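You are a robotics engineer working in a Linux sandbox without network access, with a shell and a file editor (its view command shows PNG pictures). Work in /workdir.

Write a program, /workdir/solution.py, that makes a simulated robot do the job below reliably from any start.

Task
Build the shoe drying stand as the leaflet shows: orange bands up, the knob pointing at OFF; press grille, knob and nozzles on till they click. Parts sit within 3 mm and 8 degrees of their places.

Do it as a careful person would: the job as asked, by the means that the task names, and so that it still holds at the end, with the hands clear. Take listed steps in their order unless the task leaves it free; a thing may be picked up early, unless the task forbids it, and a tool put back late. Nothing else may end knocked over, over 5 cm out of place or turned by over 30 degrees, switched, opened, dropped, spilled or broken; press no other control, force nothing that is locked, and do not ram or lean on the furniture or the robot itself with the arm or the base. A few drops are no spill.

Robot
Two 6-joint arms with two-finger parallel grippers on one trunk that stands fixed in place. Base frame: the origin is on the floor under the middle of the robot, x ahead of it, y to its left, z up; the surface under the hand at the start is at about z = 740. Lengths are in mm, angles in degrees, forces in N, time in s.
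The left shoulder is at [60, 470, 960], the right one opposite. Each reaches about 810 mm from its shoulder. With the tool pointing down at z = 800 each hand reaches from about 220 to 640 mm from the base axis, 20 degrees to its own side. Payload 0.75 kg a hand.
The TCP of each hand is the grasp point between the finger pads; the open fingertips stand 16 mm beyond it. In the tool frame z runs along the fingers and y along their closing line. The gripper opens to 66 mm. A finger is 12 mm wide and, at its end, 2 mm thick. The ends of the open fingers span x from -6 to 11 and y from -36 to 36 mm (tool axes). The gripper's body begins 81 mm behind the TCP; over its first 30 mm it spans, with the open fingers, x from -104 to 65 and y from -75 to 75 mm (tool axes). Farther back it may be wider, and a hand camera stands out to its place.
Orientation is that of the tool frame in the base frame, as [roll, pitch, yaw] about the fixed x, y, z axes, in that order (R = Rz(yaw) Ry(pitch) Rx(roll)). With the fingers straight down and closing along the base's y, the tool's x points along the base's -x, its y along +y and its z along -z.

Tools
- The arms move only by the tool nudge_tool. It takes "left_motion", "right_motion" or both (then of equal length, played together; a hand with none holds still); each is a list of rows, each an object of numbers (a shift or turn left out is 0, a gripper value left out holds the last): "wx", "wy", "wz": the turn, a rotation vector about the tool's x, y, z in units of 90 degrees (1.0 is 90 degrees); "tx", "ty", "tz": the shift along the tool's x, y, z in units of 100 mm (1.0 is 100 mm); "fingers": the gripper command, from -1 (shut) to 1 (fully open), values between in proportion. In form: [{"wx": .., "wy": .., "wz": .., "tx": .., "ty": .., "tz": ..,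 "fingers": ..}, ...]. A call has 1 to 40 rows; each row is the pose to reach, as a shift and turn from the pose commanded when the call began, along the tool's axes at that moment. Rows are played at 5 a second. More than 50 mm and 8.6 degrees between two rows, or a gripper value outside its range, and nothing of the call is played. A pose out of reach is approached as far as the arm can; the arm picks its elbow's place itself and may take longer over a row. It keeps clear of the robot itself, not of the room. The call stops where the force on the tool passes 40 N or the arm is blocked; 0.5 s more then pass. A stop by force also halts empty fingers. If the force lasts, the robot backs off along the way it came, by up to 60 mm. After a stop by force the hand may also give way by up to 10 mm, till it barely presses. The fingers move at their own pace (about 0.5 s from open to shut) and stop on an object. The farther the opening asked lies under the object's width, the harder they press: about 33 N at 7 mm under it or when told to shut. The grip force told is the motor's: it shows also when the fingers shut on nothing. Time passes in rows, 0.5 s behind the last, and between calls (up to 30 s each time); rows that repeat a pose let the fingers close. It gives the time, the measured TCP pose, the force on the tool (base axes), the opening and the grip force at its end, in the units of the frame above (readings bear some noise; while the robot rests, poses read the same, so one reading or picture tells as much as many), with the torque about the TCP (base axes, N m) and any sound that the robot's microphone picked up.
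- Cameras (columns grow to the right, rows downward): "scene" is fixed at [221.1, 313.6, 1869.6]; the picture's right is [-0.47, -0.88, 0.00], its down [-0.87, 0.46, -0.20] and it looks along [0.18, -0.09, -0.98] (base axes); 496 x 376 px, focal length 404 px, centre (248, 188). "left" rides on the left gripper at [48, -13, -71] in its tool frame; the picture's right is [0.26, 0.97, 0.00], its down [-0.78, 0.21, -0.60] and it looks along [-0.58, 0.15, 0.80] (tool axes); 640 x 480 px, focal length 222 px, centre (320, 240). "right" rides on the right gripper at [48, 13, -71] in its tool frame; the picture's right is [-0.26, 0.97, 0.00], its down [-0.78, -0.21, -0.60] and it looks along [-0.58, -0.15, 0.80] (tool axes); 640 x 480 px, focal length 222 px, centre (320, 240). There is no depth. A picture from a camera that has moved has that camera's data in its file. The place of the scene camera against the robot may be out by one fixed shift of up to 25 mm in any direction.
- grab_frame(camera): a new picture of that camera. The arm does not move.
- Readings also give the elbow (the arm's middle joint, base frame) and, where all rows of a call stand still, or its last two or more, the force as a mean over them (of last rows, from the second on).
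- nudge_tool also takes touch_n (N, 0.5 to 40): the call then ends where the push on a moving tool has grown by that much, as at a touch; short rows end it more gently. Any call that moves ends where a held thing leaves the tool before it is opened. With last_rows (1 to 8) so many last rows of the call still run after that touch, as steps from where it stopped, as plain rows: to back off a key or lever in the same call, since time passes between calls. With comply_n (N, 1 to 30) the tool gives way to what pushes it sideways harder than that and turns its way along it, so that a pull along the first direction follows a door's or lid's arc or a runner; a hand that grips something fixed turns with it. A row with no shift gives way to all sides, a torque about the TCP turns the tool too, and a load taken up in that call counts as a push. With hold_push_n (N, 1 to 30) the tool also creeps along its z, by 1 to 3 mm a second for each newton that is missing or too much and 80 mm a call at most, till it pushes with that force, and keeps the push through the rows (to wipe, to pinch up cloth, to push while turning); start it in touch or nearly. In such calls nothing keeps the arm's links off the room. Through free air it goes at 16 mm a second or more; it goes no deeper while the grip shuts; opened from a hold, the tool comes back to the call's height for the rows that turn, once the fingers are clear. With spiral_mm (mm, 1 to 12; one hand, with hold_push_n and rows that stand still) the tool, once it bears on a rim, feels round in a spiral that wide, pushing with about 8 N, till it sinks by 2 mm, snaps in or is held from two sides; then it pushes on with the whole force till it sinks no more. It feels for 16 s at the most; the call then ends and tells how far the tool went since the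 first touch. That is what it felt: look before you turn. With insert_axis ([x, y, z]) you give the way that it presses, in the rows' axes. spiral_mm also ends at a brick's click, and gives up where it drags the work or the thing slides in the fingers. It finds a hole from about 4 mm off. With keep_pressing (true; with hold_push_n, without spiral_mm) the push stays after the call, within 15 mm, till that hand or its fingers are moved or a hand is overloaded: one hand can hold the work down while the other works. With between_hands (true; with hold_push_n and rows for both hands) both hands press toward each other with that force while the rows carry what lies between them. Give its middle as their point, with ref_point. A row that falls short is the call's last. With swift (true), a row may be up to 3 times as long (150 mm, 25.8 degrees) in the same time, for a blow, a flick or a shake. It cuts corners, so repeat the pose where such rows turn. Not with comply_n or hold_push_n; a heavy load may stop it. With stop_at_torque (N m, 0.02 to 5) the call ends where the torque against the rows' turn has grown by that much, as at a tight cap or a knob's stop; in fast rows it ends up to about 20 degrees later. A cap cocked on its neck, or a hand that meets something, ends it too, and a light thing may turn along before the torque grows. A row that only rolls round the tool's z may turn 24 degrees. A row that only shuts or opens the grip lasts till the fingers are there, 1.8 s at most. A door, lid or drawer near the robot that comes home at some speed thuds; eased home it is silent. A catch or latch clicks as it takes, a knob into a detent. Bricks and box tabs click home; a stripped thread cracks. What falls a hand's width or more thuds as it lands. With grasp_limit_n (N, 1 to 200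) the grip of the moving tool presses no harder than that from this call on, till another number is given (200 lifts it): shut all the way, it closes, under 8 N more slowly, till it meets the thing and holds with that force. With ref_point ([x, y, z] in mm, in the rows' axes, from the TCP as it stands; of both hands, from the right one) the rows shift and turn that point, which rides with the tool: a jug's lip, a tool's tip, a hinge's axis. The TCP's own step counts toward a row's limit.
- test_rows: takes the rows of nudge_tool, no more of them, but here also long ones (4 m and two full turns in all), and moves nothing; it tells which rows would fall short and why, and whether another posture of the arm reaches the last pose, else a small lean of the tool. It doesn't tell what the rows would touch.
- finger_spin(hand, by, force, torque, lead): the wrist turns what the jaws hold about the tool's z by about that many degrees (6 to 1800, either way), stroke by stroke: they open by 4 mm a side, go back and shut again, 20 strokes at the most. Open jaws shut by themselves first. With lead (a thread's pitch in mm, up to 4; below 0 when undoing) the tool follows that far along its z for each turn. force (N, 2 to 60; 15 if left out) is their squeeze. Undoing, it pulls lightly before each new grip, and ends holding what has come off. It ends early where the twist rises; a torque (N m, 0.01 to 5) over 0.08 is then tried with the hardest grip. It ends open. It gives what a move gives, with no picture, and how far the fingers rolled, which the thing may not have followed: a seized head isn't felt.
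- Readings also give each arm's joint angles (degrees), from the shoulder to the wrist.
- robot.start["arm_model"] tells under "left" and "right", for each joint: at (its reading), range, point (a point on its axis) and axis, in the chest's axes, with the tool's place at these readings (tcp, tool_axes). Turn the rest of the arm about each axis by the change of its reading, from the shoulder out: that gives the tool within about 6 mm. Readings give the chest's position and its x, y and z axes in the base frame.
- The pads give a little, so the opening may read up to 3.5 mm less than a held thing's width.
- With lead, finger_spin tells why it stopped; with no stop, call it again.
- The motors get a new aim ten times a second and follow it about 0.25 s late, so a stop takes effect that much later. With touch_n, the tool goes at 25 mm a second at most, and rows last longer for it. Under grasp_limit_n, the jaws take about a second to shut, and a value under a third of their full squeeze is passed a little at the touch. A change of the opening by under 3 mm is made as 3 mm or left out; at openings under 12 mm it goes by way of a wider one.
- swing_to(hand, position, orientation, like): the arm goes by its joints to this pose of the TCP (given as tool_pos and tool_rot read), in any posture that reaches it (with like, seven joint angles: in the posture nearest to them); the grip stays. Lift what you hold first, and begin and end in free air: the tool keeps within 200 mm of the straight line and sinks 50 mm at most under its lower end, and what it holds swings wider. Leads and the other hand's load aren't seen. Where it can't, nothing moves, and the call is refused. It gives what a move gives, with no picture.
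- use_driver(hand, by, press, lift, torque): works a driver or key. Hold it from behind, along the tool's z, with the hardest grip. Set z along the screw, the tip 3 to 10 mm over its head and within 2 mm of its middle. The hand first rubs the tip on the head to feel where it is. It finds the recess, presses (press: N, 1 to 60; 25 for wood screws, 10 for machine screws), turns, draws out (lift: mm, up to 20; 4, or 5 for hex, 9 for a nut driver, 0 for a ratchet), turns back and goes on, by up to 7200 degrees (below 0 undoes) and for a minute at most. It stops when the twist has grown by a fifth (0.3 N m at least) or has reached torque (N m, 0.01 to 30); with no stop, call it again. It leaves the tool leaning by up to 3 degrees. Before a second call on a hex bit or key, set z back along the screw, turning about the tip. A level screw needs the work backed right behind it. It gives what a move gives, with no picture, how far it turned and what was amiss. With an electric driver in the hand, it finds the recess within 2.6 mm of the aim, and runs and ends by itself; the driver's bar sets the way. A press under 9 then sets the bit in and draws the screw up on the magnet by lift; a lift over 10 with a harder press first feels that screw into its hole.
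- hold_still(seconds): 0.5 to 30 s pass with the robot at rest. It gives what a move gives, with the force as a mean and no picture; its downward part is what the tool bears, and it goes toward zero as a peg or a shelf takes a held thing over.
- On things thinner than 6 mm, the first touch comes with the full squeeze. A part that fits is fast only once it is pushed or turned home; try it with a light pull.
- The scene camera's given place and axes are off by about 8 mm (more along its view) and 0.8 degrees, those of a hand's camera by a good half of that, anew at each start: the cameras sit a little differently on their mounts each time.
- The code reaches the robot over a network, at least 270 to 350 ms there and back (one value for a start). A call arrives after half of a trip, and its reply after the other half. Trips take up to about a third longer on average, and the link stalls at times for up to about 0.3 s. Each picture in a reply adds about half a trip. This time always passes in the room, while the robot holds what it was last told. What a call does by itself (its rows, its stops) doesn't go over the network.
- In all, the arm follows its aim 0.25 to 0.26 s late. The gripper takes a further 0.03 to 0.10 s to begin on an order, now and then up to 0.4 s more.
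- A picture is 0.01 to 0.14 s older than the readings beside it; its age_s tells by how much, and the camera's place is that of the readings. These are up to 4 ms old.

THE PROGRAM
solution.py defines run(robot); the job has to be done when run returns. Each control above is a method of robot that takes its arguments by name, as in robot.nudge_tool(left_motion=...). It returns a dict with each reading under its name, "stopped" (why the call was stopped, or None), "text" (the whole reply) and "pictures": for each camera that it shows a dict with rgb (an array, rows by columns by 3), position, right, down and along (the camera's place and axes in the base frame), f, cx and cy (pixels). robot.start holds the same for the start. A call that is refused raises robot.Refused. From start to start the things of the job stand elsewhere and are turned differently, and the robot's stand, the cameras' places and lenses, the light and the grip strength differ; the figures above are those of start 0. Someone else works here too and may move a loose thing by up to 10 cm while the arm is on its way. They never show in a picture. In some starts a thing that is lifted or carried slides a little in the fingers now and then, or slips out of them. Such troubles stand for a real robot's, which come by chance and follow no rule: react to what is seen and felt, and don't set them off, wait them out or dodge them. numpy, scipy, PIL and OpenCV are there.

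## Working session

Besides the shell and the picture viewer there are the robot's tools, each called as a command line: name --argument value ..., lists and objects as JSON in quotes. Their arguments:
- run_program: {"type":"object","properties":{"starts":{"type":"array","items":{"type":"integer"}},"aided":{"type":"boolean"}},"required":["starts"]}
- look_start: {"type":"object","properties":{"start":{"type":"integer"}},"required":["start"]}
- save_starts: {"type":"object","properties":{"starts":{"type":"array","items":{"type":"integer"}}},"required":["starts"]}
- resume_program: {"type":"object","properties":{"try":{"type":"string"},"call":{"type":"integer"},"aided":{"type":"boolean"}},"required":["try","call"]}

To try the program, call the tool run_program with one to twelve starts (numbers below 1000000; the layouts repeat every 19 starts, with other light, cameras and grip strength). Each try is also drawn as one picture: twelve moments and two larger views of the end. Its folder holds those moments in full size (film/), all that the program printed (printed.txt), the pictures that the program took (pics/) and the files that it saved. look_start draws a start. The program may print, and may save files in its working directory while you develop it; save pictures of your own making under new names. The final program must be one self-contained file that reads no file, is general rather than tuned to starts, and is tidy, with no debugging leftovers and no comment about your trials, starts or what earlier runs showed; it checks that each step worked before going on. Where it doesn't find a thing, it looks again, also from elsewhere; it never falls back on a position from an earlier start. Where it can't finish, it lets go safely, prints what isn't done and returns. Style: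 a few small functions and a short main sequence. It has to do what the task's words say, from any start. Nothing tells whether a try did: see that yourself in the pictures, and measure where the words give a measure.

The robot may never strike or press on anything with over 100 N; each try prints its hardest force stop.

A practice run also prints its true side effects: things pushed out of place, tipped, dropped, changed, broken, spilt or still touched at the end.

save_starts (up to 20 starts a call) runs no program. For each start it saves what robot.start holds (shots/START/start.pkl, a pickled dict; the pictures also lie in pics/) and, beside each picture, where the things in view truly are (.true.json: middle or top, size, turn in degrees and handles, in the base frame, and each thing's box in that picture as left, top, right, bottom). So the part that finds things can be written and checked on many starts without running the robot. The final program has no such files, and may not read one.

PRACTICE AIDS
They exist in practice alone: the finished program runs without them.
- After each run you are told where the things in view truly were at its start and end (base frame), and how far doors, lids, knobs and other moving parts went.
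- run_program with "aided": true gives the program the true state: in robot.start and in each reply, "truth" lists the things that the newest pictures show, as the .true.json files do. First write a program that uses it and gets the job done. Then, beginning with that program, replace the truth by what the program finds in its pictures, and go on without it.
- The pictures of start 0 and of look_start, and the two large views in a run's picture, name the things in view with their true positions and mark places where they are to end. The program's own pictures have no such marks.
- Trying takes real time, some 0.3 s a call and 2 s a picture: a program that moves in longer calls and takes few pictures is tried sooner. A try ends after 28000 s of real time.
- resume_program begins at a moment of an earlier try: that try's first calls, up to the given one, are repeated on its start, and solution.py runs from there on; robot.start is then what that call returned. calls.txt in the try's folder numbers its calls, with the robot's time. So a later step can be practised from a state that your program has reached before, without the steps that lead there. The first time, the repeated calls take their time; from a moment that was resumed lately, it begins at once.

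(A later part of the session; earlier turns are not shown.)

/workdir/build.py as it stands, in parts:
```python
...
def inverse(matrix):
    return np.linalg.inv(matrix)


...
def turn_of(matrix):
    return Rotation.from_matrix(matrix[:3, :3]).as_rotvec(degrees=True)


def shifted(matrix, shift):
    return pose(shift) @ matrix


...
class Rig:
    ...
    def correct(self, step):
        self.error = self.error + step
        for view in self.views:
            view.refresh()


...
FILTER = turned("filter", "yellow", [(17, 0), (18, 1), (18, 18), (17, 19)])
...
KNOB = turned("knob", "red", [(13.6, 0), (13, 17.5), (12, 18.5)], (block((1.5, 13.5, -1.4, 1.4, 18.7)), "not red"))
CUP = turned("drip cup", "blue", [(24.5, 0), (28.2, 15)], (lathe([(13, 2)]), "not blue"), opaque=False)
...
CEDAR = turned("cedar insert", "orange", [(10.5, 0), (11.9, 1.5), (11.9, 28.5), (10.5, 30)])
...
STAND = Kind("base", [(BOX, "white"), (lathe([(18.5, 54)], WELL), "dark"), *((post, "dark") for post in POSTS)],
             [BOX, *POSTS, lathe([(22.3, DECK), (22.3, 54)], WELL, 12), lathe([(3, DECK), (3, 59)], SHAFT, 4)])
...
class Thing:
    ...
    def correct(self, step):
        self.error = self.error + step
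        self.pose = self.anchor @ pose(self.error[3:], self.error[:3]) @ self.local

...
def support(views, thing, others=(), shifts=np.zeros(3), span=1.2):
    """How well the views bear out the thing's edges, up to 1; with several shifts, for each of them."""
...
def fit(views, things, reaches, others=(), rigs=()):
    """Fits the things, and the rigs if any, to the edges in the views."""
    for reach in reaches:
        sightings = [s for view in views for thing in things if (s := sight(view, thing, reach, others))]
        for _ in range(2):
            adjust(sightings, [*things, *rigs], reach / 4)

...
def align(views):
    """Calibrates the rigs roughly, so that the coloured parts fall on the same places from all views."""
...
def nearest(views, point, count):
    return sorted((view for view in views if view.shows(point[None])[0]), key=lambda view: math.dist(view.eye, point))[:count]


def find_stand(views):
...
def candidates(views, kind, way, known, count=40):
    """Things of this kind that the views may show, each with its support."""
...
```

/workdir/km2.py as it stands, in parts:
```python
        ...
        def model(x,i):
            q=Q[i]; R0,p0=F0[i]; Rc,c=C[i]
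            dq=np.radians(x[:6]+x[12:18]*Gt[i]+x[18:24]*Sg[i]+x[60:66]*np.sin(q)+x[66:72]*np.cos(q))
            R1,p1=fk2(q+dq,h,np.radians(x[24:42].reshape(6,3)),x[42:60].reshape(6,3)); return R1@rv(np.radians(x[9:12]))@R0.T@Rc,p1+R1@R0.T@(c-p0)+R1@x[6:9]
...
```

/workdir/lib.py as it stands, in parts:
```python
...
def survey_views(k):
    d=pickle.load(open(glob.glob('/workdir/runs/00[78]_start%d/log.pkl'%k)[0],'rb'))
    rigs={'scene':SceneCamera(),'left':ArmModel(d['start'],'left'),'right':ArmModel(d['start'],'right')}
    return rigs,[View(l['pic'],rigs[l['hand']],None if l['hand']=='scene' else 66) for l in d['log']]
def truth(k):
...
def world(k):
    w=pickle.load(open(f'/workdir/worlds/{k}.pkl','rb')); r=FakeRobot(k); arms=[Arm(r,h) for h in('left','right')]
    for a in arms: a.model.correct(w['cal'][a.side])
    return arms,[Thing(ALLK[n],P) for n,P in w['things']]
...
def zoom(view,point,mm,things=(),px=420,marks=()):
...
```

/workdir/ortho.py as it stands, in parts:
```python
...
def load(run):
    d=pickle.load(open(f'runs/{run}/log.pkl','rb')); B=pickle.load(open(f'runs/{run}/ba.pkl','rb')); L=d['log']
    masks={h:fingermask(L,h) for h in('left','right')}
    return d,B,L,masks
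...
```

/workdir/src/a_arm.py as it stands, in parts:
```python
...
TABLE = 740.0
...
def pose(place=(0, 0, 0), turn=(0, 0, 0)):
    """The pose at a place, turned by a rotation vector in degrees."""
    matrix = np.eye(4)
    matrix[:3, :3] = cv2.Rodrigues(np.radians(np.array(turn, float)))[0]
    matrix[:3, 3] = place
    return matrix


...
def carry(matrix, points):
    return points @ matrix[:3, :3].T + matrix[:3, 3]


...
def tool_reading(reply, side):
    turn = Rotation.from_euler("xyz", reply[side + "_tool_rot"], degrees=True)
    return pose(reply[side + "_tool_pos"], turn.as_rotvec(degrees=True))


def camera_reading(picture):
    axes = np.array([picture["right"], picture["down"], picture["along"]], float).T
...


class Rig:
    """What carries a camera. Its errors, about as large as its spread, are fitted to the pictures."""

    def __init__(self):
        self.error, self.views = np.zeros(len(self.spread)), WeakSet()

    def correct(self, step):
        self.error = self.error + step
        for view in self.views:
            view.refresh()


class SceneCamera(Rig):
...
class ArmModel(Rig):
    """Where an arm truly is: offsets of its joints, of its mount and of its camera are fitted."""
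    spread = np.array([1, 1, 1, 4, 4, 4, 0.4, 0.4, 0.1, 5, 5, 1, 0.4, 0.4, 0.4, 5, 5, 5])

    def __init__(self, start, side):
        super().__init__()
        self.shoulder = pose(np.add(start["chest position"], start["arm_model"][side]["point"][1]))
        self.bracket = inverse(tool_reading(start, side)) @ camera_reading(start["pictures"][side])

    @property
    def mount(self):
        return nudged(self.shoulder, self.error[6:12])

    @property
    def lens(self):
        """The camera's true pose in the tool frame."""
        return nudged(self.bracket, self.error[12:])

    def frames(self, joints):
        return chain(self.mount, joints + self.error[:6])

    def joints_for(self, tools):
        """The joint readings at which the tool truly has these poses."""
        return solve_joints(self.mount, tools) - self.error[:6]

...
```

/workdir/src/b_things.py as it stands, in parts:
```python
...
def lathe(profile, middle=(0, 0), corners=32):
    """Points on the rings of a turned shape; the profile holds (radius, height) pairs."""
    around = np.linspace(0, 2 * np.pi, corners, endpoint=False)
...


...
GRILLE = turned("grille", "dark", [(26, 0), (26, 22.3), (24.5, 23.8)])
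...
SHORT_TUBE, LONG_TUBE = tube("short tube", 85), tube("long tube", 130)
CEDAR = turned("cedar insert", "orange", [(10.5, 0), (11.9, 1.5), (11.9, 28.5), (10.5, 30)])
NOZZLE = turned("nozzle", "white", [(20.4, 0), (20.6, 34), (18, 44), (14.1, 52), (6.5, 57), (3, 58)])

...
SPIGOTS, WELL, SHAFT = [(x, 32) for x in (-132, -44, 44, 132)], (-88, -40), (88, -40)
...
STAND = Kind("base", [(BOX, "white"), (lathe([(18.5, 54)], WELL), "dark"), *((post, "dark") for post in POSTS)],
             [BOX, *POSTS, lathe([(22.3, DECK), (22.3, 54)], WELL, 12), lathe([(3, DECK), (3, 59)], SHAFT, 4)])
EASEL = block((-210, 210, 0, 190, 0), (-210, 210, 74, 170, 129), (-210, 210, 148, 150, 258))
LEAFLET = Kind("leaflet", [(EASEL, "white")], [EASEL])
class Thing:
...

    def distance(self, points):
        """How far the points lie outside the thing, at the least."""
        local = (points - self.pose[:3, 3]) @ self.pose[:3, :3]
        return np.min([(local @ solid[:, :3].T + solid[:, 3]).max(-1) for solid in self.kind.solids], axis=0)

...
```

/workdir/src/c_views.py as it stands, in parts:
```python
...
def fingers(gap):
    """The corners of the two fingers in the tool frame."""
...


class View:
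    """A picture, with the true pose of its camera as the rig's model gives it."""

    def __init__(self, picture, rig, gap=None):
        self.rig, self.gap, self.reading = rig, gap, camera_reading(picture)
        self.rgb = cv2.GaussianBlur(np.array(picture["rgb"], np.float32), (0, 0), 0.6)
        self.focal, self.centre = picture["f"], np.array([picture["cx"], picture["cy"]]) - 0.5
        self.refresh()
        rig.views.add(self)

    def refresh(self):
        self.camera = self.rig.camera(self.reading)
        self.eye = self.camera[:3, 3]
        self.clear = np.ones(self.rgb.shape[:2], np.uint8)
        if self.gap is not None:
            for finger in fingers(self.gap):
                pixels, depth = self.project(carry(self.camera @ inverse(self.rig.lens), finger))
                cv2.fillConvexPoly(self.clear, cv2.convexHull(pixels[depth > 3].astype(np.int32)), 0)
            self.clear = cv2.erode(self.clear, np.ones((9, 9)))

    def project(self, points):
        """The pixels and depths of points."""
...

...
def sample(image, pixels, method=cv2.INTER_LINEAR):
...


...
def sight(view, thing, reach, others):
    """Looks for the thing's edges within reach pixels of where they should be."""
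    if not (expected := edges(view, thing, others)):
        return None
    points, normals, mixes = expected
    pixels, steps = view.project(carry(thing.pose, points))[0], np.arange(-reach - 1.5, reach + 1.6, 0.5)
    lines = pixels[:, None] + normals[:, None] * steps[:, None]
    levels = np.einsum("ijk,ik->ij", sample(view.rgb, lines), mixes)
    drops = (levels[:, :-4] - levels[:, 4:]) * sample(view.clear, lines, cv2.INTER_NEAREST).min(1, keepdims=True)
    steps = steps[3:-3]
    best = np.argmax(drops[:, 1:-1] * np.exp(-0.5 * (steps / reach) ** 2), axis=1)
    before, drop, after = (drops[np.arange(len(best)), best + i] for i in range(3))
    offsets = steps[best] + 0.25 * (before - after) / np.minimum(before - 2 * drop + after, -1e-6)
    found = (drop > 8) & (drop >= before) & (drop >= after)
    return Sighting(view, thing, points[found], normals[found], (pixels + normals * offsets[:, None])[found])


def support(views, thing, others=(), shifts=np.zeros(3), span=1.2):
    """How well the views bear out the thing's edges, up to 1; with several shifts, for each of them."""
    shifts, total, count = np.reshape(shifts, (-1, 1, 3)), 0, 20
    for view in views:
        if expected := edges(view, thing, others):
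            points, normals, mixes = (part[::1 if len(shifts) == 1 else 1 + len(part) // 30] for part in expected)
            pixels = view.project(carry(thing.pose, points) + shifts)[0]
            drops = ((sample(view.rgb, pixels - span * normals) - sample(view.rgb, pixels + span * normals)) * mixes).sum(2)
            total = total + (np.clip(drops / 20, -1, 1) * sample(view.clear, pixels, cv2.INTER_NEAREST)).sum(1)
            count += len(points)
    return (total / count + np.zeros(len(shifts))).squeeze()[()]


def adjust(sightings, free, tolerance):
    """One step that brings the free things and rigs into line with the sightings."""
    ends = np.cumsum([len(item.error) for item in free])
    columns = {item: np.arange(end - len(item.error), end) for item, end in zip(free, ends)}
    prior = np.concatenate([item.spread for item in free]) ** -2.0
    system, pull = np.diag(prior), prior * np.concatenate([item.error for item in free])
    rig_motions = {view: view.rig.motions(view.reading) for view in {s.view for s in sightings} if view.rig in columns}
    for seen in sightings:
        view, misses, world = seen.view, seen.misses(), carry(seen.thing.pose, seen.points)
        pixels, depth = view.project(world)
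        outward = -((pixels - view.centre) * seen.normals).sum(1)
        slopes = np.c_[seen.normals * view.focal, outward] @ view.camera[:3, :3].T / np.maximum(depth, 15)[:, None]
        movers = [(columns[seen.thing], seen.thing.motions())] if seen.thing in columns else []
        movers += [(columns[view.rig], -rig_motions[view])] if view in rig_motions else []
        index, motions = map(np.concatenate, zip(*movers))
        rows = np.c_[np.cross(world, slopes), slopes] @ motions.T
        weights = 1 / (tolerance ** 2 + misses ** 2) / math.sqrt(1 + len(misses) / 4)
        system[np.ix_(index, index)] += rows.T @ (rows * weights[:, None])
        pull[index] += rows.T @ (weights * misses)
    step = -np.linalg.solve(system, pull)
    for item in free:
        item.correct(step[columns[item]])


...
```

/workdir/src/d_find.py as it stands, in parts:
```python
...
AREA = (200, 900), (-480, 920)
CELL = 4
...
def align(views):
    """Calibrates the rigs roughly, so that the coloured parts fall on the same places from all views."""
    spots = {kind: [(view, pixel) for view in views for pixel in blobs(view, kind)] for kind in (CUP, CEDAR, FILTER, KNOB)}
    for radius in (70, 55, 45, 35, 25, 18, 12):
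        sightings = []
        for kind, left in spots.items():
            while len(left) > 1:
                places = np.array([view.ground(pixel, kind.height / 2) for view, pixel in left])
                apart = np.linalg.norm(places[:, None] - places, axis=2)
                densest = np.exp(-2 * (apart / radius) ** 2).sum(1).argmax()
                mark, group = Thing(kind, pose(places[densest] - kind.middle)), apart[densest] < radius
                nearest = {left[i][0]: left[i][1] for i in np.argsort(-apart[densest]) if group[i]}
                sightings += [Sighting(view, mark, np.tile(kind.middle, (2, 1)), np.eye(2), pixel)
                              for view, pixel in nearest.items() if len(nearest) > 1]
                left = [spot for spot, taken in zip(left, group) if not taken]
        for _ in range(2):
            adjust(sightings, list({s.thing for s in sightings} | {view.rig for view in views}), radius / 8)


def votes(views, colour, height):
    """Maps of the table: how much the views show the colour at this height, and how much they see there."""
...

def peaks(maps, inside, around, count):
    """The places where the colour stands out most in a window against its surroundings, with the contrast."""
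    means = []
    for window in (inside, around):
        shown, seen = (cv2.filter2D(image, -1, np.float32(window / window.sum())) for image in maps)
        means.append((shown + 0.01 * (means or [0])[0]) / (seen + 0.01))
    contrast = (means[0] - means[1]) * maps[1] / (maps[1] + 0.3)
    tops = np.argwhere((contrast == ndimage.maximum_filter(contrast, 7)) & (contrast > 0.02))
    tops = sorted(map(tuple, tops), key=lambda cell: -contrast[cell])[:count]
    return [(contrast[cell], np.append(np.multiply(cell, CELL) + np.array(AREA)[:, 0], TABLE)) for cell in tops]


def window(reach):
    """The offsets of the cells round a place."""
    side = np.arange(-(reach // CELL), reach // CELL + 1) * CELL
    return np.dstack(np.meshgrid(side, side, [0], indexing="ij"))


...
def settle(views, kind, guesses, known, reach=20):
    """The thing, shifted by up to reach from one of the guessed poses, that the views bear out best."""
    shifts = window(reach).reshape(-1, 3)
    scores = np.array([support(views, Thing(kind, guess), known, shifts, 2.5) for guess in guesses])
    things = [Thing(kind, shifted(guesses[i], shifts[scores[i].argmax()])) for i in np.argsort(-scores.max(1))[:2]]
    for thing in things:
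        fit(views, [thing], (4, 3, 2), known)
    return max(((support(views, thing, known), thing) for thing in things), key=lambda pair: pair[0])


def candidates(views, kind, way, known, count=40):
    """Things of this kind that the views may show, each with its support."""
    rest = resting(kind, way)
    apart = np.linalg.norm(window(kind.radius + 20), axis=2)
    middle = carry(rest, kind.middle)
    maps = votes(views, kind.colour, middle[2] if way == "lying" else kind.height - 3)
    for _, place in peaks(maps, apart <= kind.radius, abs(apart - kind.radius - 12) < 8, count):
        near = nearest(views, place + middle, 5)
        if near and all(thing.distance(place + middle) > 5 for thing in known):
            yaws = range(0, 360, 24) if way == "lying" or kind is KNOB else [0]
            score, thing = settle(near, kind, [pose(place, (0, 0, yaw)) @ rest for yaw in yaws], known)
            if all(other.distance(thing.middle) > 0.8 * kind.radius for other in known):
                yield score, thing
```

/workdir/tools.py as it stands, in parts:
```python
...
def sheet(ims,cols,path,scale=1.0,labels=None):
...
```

View /workdir/v/a.png

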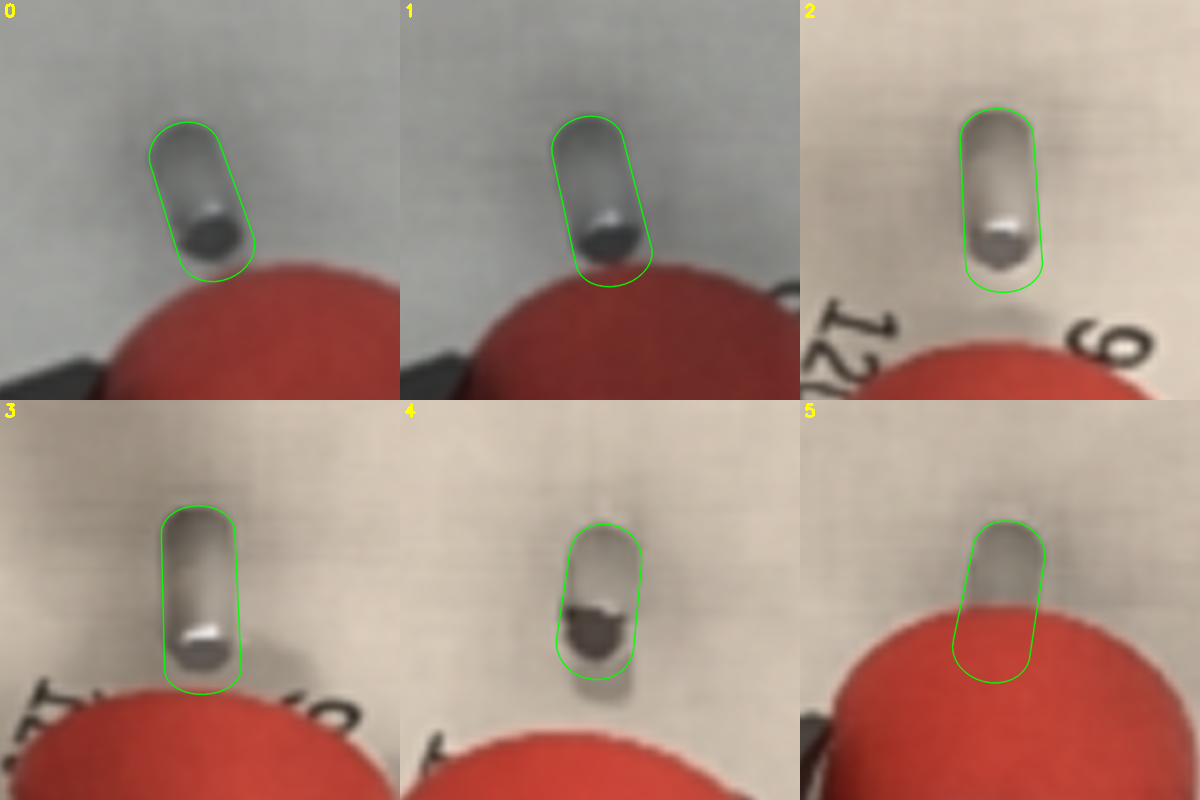

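```bash
cd /workdir
cat > t6.py <<'E'
from lib import *
cal=pickle.load(open('truecal.pkl','rb'))
for k in map(int,sys.argv[2:]):
    rigs,V=survey_views(k); t0=time.time(); T=truth(k)
    if sys.argv[1]=='n': V=V[1:]; del rigs['scene']
    align(V)
    stand=find_stand(V); known=[stand]
    cs=[c for kind,n in ((CUP,4),(CEDAR,4),(FILTER,1),(KNOB,1)) for s,c in sorted(candidates(V,kind,'upright',known,n+3),key=lambda c:-c[0])[:n]]
    fit(V,[stand]+cs,(8,6,4,3,2,2),[stand]+cs,list(rigs.values())); t1=time.time()
    tb=[t for t in T if t.kind is STAND][0]
    r2,V2=survey_views(k)
    for h in r2: r2[h].correct(cal[k][h])
    E=np.array([a.eye-b.eye for a,b in zip(V[-18:],V2[-18:])])
    print(k,'stand',stand.middle-tb.middle,turn_of(inverse(tb.pose)@stand.pose)[2].round(1),'eye z',E[:,2].mean().round(2),'sd',E.std(0),'sup %.2f %.2f'%(support(V,stand),min(support(nearest(V,c.middle,5),c,[stand]) for c in cs)),'%.0fs'%(t1-t0))
E
(python t6.py n 0 1 2 3 4 5 6 7 8 9 > o1.txt &  python t6.py n 10 11 12 13 14 15 16 17 18 > o2.txt; wait); cat o1.txt o2.txt
```

```text
0 stand [-1.17 -1.07  0.  ] 0.0 eye z -0.05 sd [0.61 0.3  0.1 ] sup 0.94 0.70 3s
1 stand [3.4  6.24 0.  ] 0.9 eye z -0.07 sd [2.3  1.11 0.24] sup 0.93 0.85 3s
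2 stand [-1.83  1.89  0.  ] -0.3 eye z -0.12 sd [0.19 0.13 0.12] sup 0.93 0.78 3s
3 stand [-3.38  3.14  0.  ] 0.2 eye z 0.1 sd [0.92 0.39 0.34] sup 0.90 0.79 3s
4 stand [-2.09  2.5   0.  ] 0.6 eye z -0.06 sd [1.55 0.54 0.27] sup 0.93 0.82 3s
5 stand [ 2.63 -3.51  0.  ] 0.0 eye z -0.07 sd [1.52 0.61 0.16] sup 0.93 0.52 3s
6 stand [ 0.47 -2.43  0.  ] -1.0 eye z -0.11 sd [2.74 1.05 0.21] sup 0.92 0.73 3s
7 stand [-2.22  3.52  0.  ] 0.4 eye z -0.04 sd [1.6  0.57 0.25] sup 0.93 0.78 3s
8 stand [-3.39 -0.38  0.  ] 0.0 eye z 0.17 sd [0.32 0.21 0.16] sup 0.94 0.78 3s
9 stand [3.31 0.65 0.  ] 0.2 eye z -0.34 sd [0.46 0.36 0.38] sup 0.92 0.29 3s
10 stand [-7.63  8.43  0.  ] 0.7 eye z 0.22 sd [3.15 1.04 0.37] sup 0.92 0.65 3s
11 stand [3.78 0.63 0.  ] 0.3 eye z -0.15 sd [0.24 0.25 0.22] sup 0.92 0.60 3s
12 stand [ 0.23 -2.97  0.  ] -0.7 eye z -0.01 sd [1.67 0.62 0.19] sup 0.90 0.76 3s
13 stand [-1.05  0.54  0.  ] 0.1 eye z -0.07 sd [0.39 0.32 0.09] sup 0.92 0.74 3s
14 stand [ 1.2  -4.96  0.  ] -0.1 eye z 0.2 sd [1.47 0.59 0.14] sup 0.95 0.71 3s
15 stand [3.91 6.5  0.  ] 0.5 eye z -0.17 sd [2.57 0.99 0.09] sup 0.92 0.75 3s
16 stand [-0.04 -5.88  0.  ] -0.7 eye z 0.05 sd [2.49 1.09 0.31] sup 0.94 0.73 3s
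17 stand [ 2.57 -0.72  0.  ] 0.0 eye z -0.34 sd [0.58 0.17 0.39] sup 0.91 0.63 3s
18 stand [ 0.28 -1.1  -0.  ] -0.4 eye z -0.01 sd [1.27 0.38 0.23] sup 0.94 0.81 3s
```

```bash
cd /workdir && cp -r src src_013 && python - <<'E'
s=open('src/a_arm.py').read()
a=s.index('class Rig:'); b=s.index('    @property\n    def mount')
s=s[:a]+'''class ArmModel:
    """Where an arm truly is. Its errors, in its joints, its mount and its camera, are fitted to the pictures."""
    spread = np.array([1, 1, 1, 4, 4, 4, 0.4, 0.4, 0.1, 5, 5, 1, 0.4, 0.4, 0.4, 5, 5, 5])

    def __init__(self, start, side):
        self.shoulder = pose(np.add(start["chest position"], start["arm_model"][side]["point"][1]))
        self.bracket = inverse(tool_reading(start, side)) @ camera_reading(start["pictures"][side])
        self.error, self.views = np.zeros(len(self.spread)), WeakSet()

    def correct(self, step):
        self.error = self.error + step
        for view in self.views:
            view.refresh()

'''+s[b:]
open('src/a_arm.py','w').write(s)

s=open('src/b_things.py').read()
s=s.replace('''(6.5, 57), (3, 58)])''','''(6.5, 57), (3, 58)],
                (lathe([(16.5, 0)]), "dark"))''').replace('(3, 59)], SHAFT','(3, 58)], SHAFT')
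s=s.replace('''    @property
    def middle(self):
        return carry(self.pose, self.kind.middle)
''','''    @property
    def middle(self):
        return carry(self.pose, self.kind.middle)

    def contrast(self, drops):
        """How edge-like these drops are; off the table, what lies behind a part may be of any shade."""
        return abs(drops) if self.pose[2, 3] > TABLE + 35 else drops
''')
open('src/b_things.py','w').write(s)

s=open('src/c_views.py').read()
s=s.replace('''    """A picture, with the true pose of its camera as the rig's model gives it."""

    def __init__(self, picture, rig, gap=None):''','''    """A hand's picture, with the true pose of its camera as the arm's model gives it."""

    def __init__(self, picture, rig, gap):''')
s=s.replace('''        self.clear = np.ones(self.rgb.shape[:2], np.uint8)
        if self.gap is not None:
            for finger in fingers(self.gap):
                pixels, depth = self.project(carry(self.camera @ inverse(self.rig.lens), finger))
                cv2.fillConvexPoly(self.clear, cv2.convexHull(pixels[depth > 3].astype(np.int32)), 0)
            self.clear = cv2.erode(self.clear, np.ones((9, 9)))
''','''        clear = np.ones(self.rgb.shape[:2], np.uint8)
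        for finger in fingers(self.gap):
            pixels, depth = self.project(carry(self.camera @ inverse(self.rig.lens), finger))
            cv2.fillConvexPoly(clear, cv2.convexHull(pixels[depth > 3].astype(np.int32)), 0)
        self.clear = cv2.erode(clear, np.ones((9, 9)))
''')
s=s.replace("drops = (levels[:, :-4] - levels[:, 4:]) *","drops = thing.contrast(levels[:, :-4] - levels[:, 4:]) *")
s=s.replace("total + (np.clip(drops / 20, -1, 1)","total + (np.clip(thing.contrast(drops) / 20, -1, 1)")
s=s.replace('rigs','models').replace('rig_motions','arm_motions').replace('.rig','.model').replace(' rig,',' model,').replace('= rig,','= model,').replace('        rig.views','        model.views')
s=s.replace('.modelht','.right')
open('src/c_views.py','w').write(s)
s=open('src/d_find.py').read()
s=s.replace('the rigs roughly','the arms roughly').replace('view.rig ','view.model ')
open('src/d_find.py','w').write(s)

s=open('lib.py').read()
s=s.replace("rigs={'scene':SceneCamera(),","rigs={").replace("for l in d['log']]","for l in d['log'][1:]]").replace("None if l['hand']=='scene' else 66","66")
open('lib.py','w').write(s)
E
grep -n "rig\b\|rigs" src/*.py
cat > t6.py <<'E'
from lib import *
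cal=pickle.load(open('truecal.pkl','rb'))
for k in map(int,sys.argv[1:]):
    rigs,V=survey_views(k)
    for h in rigs: rigs[h].correct(cal[k][h])
    arms,T=world(k); known=[t for t in T if t.kind in (STAND,LEAFLET)]; o='%2d'%k; t0=time.time()
    for kind,n in ((CUP,4),(CEDAR,4),(FILTER,1),(KNOB,1),(GRILLE,1),(SHORT_TUBE,2),(LONG_TUBE,2),(NOZZLE,4)):
        C=sorted(candidates(V,kind,'lying' if kind is NOZZLE else 'upright',known),key=lambda c:-c[0])
        good=[max([s for s,c in C if math.dist(c.middle,t.middle)<6],default=0) for t in T if t.kind is kind]
        bad=[s for s,c in C if all(math.dist(c.middle[:2],t.middle[:2])>25 for t in T)]
        other=[s for s,c in C if any(math.dist(c.middle[:2],t.middle[:2])<25 and t.kind is not kind for t in T)]
        o+=' | %s %.0f/%.0f/%.0f'%(kind.name[:3],100*min(good),100*max(bad,default=0),100*max(other,default=0))
    print(o,'%.0fs'%(time.time()-t0),flush=True)
E
(python t6.py 0 1 2 3 4 5 6 7 8 9 > o1.txt & sleep 1; python t6.py 10 11 12 13 14 15 16 17 18 > o2.txt; wait); cat o1.txt o2.txt
```

```text
 0 | dri 70/0/0 | ced 84/32/10 | fil 88/0/0 | kno 88/0/0 | gri 89/55/44 | sho 60/24/42 | lon 86/17/8 | noz 46/30/0 6s
 1 | dri 87/0/0 | ced 85/34/9 | fil 89/0/0 | kno 86/0/0 | gri 92/49/37 | sho 59/20/43 | lon 63/24/14 | noz 49/52/15 5s
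 2 | dri 78/0/0 | ced 80/34/3 | fil 90/0/0 | kno 89/0/0 | gri 77/45/44 | sho 72/22/48 | lon 75/23/16 | noz 58/31/21 5s
 3 | dri 90/0/0 | ced 79/29/0 | fil 91/0/0 | kno 90/0/0 | gri 60/35/64 | sho 78/29/53 | lon 77/21/14 | noz 0/29/16 6s
 4 | dri 87/0/0 | ced 82/34/9 | fil 89/0/0 | kno 89/0/0 | gri 88/40/51 | sho 64/20/45 | lon 83/17/28 | noz 43/32/0 6s
 5 | dri 71/0/0 | ced 52/37/0 | fil 90/0/0 | kno 87/0/0 | gri 80/40/32 | sho 60/23/43 | lon 83/21/15 | noz 58/38/33 5s
 6 | dri 83/0/0 | ced 73/30/0 | fil 90/0/0 | kno 75/0/0 | gri 90/36/51 | sho 74/25/52 | lon 0/19/16 | noz 62/35/14 5s
 7 | dri 78/0/0 | ced 86/30/10 | fil 91/0/0 | kno 88/0/0 | gri 82/42/42 | sho 76/22/54 | lon 88/19/34 | noz 0/32/27 5s
 8 | dri 88/8/0 | ced 78/31/10 | fil 89/0/0 | kno 86/0/0 | gri 84/39/39 | sho 51/17/44 | lon 83/14/28 | noz 53/45/16 5s
 9 | dri 72/0/0 | ced 85/31/18 | fil 91/0/0 | kno 88/0/0 | gri 84/33/42 | sho 62/33/55 | lon 87/24/26 | noz 61/27/19 5s
10 | dri 77/0/0 | ced 66/34/0 | fil 89/0/0 | kno 85/0/0 | gri 62/52/52 | sho 70/33/52 | lon 80/16/13 | noz 69/36/25 5s
11 | dri 68/0/0 | ced 81/28/53 | fil 92/0/0 | kno 61/0/0 | gri 0/41/49 | sho 54/23/46 | lon 84/16/53 | noz 33/30/15 5s
12 | dri 76/0/0 | ced 77/30/10 | fil 90/0/0 | kno 85/0/0 | gri 90/44/57 | sho 50/22/38 | lon 81/16/28 | noz 31/43/18 6s
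13 | dri 84/0/0 | ced 80/34/6 | fil 89/0/0 | kno 74/0/0 | gri 76/40/34 | sho 67/17/54 | lon 84/18/27 | noz 70/47/12 5s
14 | dri 83/0/0 | ced 70/36/0 | fil 90/0/0 | kno 88/0/0 | gri 81/48/57 | sho 40/26/38 | lon 78/18/12 | noz 58/27/25 5s
15 | dri 85/0/0 | ced 75/34/0 | fil 89/0/0 | kno 83/0/0 | gri 91/49/50 | sho 64/18/46 | lon 86/15/33 | noz 0/36/28 6s
16 | dri 83/0/0 | ced 73/33/19 | fil 89/0/0 | kno 86/0/0 | gri 65/31/43 | sho 59/20/39 | lon 79/20/29 | noz 50/37/20 5s
17 | dri 63/0/0 | ced 84/38/0 | fil 89/0/0 | kno 84/0/0 | gri 89/54/41 | sho 75/27/51 | lon 87/22/49 | noz 52/32/0 6s
18 | dri 85/8/0 | ced 81/33/3 | fil 89/0/0 | kno 89/0/0 | gri 80/37/49 | sho 73/36/45 | lon 81/33/38 | noz 37/49/0 5s
```

```bash
cd /workdir && cat > t16.py <<'E'
from lib import *
cal=pickle.load(open('truecal.pkl','rb')); ims=[];lab=[]
for k,kind in ((3,NOZZLE),(7,NOZZLE),(15,NOZZLE),(12,NOZZLE),(11,NOZZLE),(18,NOZZLE),(6,LONG_TUBE),(11,GRILLE)):
    rigs,V=survey_views(k)
    for h in rigs: rigs[h].correct(cal[k][h])
    arms,T=world(k); known=[t for t in T if t.kind in (STAND,LEAFLET)]
    C=sorted(candidates(V,kind,'lying' if kind is NOZZLE else 'upright',known),key=lambda c:-c[0])
    g=[(max([s for s,c in C if math.dist(c.middle,t.middle)<6],default=0),t) for t in T if t.kind is kind]
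    s,t=min(g,key=lambda p:p[0]); near=nearest(V,t.middle,5)
    print(k,kind.name,s,t.middle,'own support',support(near,t,T).round(2),[(round(s,2),c.middle-t.middle) for s,c in C if math.dist(c.middle,t.middle)<40])
    for v in near[:3]: ims.append(zoom(v,t.middle,80,[t],px=260)); lab.append(k)
sheet(ims,6,'v/a.png',1,lab)
E
python t16.py
```

```text
3 nozzle 0 [368.  724.  760.5] own support 0.34 [(np.float64(0.37), array([-3.91,  4.88,  0.1 ]))]
7 nozzle 0 [625.  377.  760.5] own support 0.56 [(np.float64(0.42), array([-13.19,  10.96,   0.1 ]))]
15 nozzle 0 [339.  676.  760.5] own support 0.46 [(np.float64(0.41), array([-3.77,  7.59,  0.1 ]))]
12 nozzle 0.3120680539470074 [745.  448.  760.5] own support 0.26 [(np.float64(0.31), array([ 0.78, -0.65,  0.1 ]))]
11 nozzle 0.3294682257992404 [323.17 154.88 760.6 ] own support 0.59 [(np.float64(0.33), array([-3.64, -2.69, -0.  ]))]
18 nozzle 0.36641380583593086 [535.  651.  760.5] own support 0.48 [(np.float64(0.37), array([1.2 , 0.95, 0.1 ])), (np.float64(0.2), array([-11.68,  30.31,   0.1 ]))]
6 long tube 0 [793. 565. 805.] own support 0.73 []
11 grille 0 [299.54 387.64 751.9 ] own support 0.81 [(np.float64(0.53), array([ 0.62, -6.68, -0.  ]))]
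```

View /workdir/v/a.png

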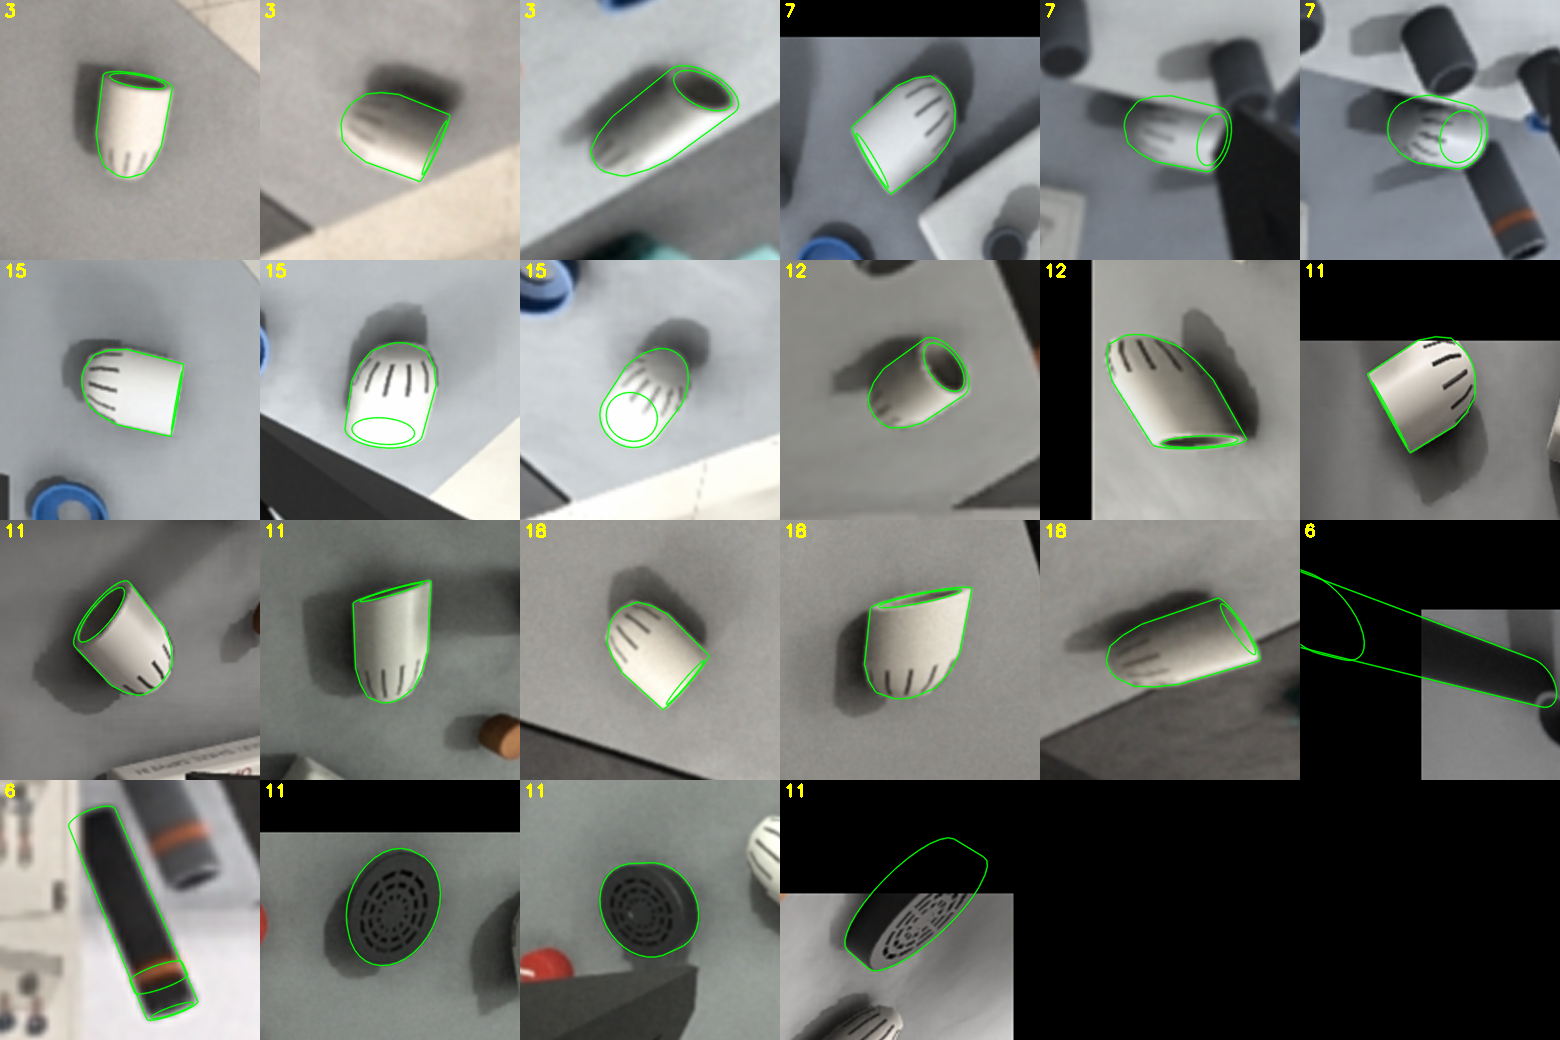

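```bash
cd /workdir && python - <<'E'
s=open('src/b_things.py').read()
a=s.index('    def contrast(self'); b=s.index('    def distance(self')
s=s[:a]+'''    @property
    def any_shade(self):
        """Whether what lies behind it may be lighter as well as darker: off the table, or on a nozzle's shady side."""
        return self.kind is NOZZLE or self.pose[2, 3] > TABLE + 35

'''+s[b:]
open('src/b_things.py','w').write(s)
s=open('src/c_views.py').read()
s=s.replace('''    drops = thing.contrast(levels[:, :-4] - levels[:, 4:]) * sample(view.clear, lines, cv2.INTER_NEAREST).min(1, keepdims=True)
    steps = steps[3:-3]
''','''    drops = (levels[:, :-4] - levels[:, 4:]) * sample(view.clear, lines, cv2.INTER_NEAREST).min(1, keepdims=True)
    drops, steps = abs(drops) if thing.any_shade else drops, steps[3:-3]
''')
a=s.index('            drops = ((sample(view.rgb, pixels - span'); b=s.index('            count += len(points)')
s=s[:a]+'''            across, along = (((sample(view.rgb, pixels - span * way) - sample(view.rgb, pixels + span * way)) * mixes).sum(2)
                             for way in (normals, normals[:, ::-1] * (1, -1)))
            drops = abs(across) - abs(along) if thing.any_shade else across
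            total = total + (np.clip(drops / 20, -1, 1) * sample(view.clear, pixels, cv2.INTER_NEAREST)).sum(1)
'''+s[b:]
open('src/c_views.py','w').write(s)
s=open('src/d_find.py').read()
a=s.index('    shifts = window(reach).reshape'); b=s.index('    for thing in things:\n        fit(views, [thing], (4, 3, 2)')
s=s[:a]+'''    shifts = window(reach)
    scores = np.array([support(views, Thing(kind, guess), known, shifts, 2).reshape(shifts.shape[:2]) for guess in guesses])
    things = [Thing(kind, shifted(guesses[i], shifts[x, y])) for i, x, y in summits(scores, 3)[:4]]
'''+s[b:]
s=s.replace('''def peaks(maps''','''def summits(scores, width):
    """The indices of the local maxima, the highest first."""
    return sorted(map(tuple, np.argwhere(scores == ndimage.maximum_filter(scores, width))), key=lambda index: -scores[index])


def peaks(maps''')
a=s.index('    tops = np.argwhere((contrast'); b=s.index('def window')
s=s[:a]+'''    return [(contrast[cell], np.append(np.multiply(cell, CELL) + np.array(AREA)[:, 0], TABLE))
            for cell in summits(contrast, 7)[:count] if contrast[cell] > 0.02]


'''+s[b:]
s=s.replace('''    maps = votes(views, kind.colour, middle[2] if way == "lying" else kind.height - 3)
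''','''    maps = np.mean([votes(views, kind.colour, share * middle[2]) for share in (0.5, 1, 1.7)], axis=0)
''')
open('src/d_find.py','w').write(s)
E
sed -i 's/known=\[t for t in T if t.kind in (STAND,LEAFLET)\]; o=/known=[t for t in T if t.kind in (STAND,LEAFLET)]; o=/' t6.py
(python t6.py 0 1 2 3 4 5 6 7 8 9 > o1.txt & sleep 1; python t6.py 10 11 12 13 14 15 16 17 18 > o2.txt; wait); cat o1.txt o2.txt
```

```text
 0 | dri 70/0/0 | ced 84/30/10 | fil 90/0/0 | kno 88/0/0 | gri 89/55/47 | sho 60/30/43 | lon 86/22/29 | noz 64/32/17 11s
 1 | dri 84/0/0 | ced 85/32/29 | fil 89/0/0 | kno 86/0/0 | gri 92/49/52 | sho 59/21/44 | lon 67/24/31 | noz 58/34/14 11s
 2 | dri 78/0/0 | ced 80/34/7 | fil 90/0/0 | kno 89/0/0 | gri 77/44/56 | sho 72/21/48 | lon 72/25/33 | noz 72/27/18 11s
 3 | dri 90/0/0 | ced 79/34/0 | fil 91/0/0 | kno 90/0/0 | gri 89/43/64 | sho 78/23/56 | lon 74/48/34 | noz 59/26/21 12s
 4 | dri 87/0/0 | ced 82/34/9 | fil 89/0/0 | kno 89/0/0 | gri 89/52/54 | sho 64/32/45 | lon 83/25/49 | noz 59/27/20 10s
 5 | dri 71/0/0 | ced 52/37/5 | fil 90/0/0 | kno 87/0/0 | gri 80/44/48 | sho 60/24/43 | lon 83/21/21 | noz 74/32/27 12s
 6 | dri 83/0/0 | ced 73/26/0 | fil 90/0/0 | kno 75/0/0 | gri 90/36/51 | sho 74/25/52 | lon 67/25/33 | noz 74/31/35 12s
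 7 | dri 78/0/0 | ced 86/30/10 | fil 91/0/0 | kno 88/0/0 | gri 82/43/45 | sho 76/19/57 | lon 88/20/34 | noz 59/38/27 11s
 8 | dri 88/0/0 | ced 78/31/5 | fil 89/0/0 | kno 86/0/0 | gri 84/39/57 | sho 51/23/38 | lon 83/24/35 | noz 58/28/17 11s
 9 | dri 72/0/0 | ced 83/31/11 | fil 91/0/0 | kno 88/0/0 | gri 84/42/50 | sho 62/20/55 | lon 87/34/29 | noz 66/22/12 10s
10 | dri 77/0/0 | ced 66/27/0 | fil 89/0/0 | kno 85/0/0 | gri 62/52/48 | sho 70/34/52 | lon 80/34/39 | noz 73/43/24 10s
11 | dri 64/0/0 | ced 81/30/47 | fil 92/0/0 | kno 61/0/0 | gri 81/38/49 | sho 54/23/47 | lon 84/27/53 | noz 68/28/15 12s
12 | dri 76/0/0 | ced 78/31/11 | fil 90/0/0 | kno 85/0/0 | gri 90/42/56 | sho 50/22/38 | lon 81/23/29 | noz 68/49/0 11s
13 | dri 84/0/0 | ced 80/35/13 | fil 89/0/0 | kno 73/0/0 | gri 76/46/61 | sho 67/27/54 | lon 84/42/31 | noz 73/27/19 11s
14 | dri 83/0/0 | ced 70/36/5 | fil 90/0/0 | kno 88/0/0 | gri 85/49/57 | sho 41/20/31 | lon 78/23/24 | noz 65/25/20 10s
15 | dri 85/0/0 | ced 75/37/0 | fil 89/0/0 | kno 83/0/0 | gri 91/52/57 | sho 64/14/44 | lon 86/17/29 | noz 64/26/21 11s
16 | dri 83/0/0 | ced 73/33/19 | fil 89/0/0 | kno 86/0/0 | gri 65/33/47 | sho 60/20/39 | lon 79/21/34 | noz 62/51/19 11s
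17 | dri 63/0/0 | ced 84/38/36 | fil 89/0/0 | kno 84/0/0 | gri 89/53/70 | sho 75/23/51 | lon 87/24/50 | noz 63/34/17 11s
18 | dri 85/0/0 | ced 81/34/0 | fil 89/0/0 | kno 89/0/0 | gri 80/44/55 | sho 64/21/45 | lon 81/23/48 | noz 66/38/27 10s
```

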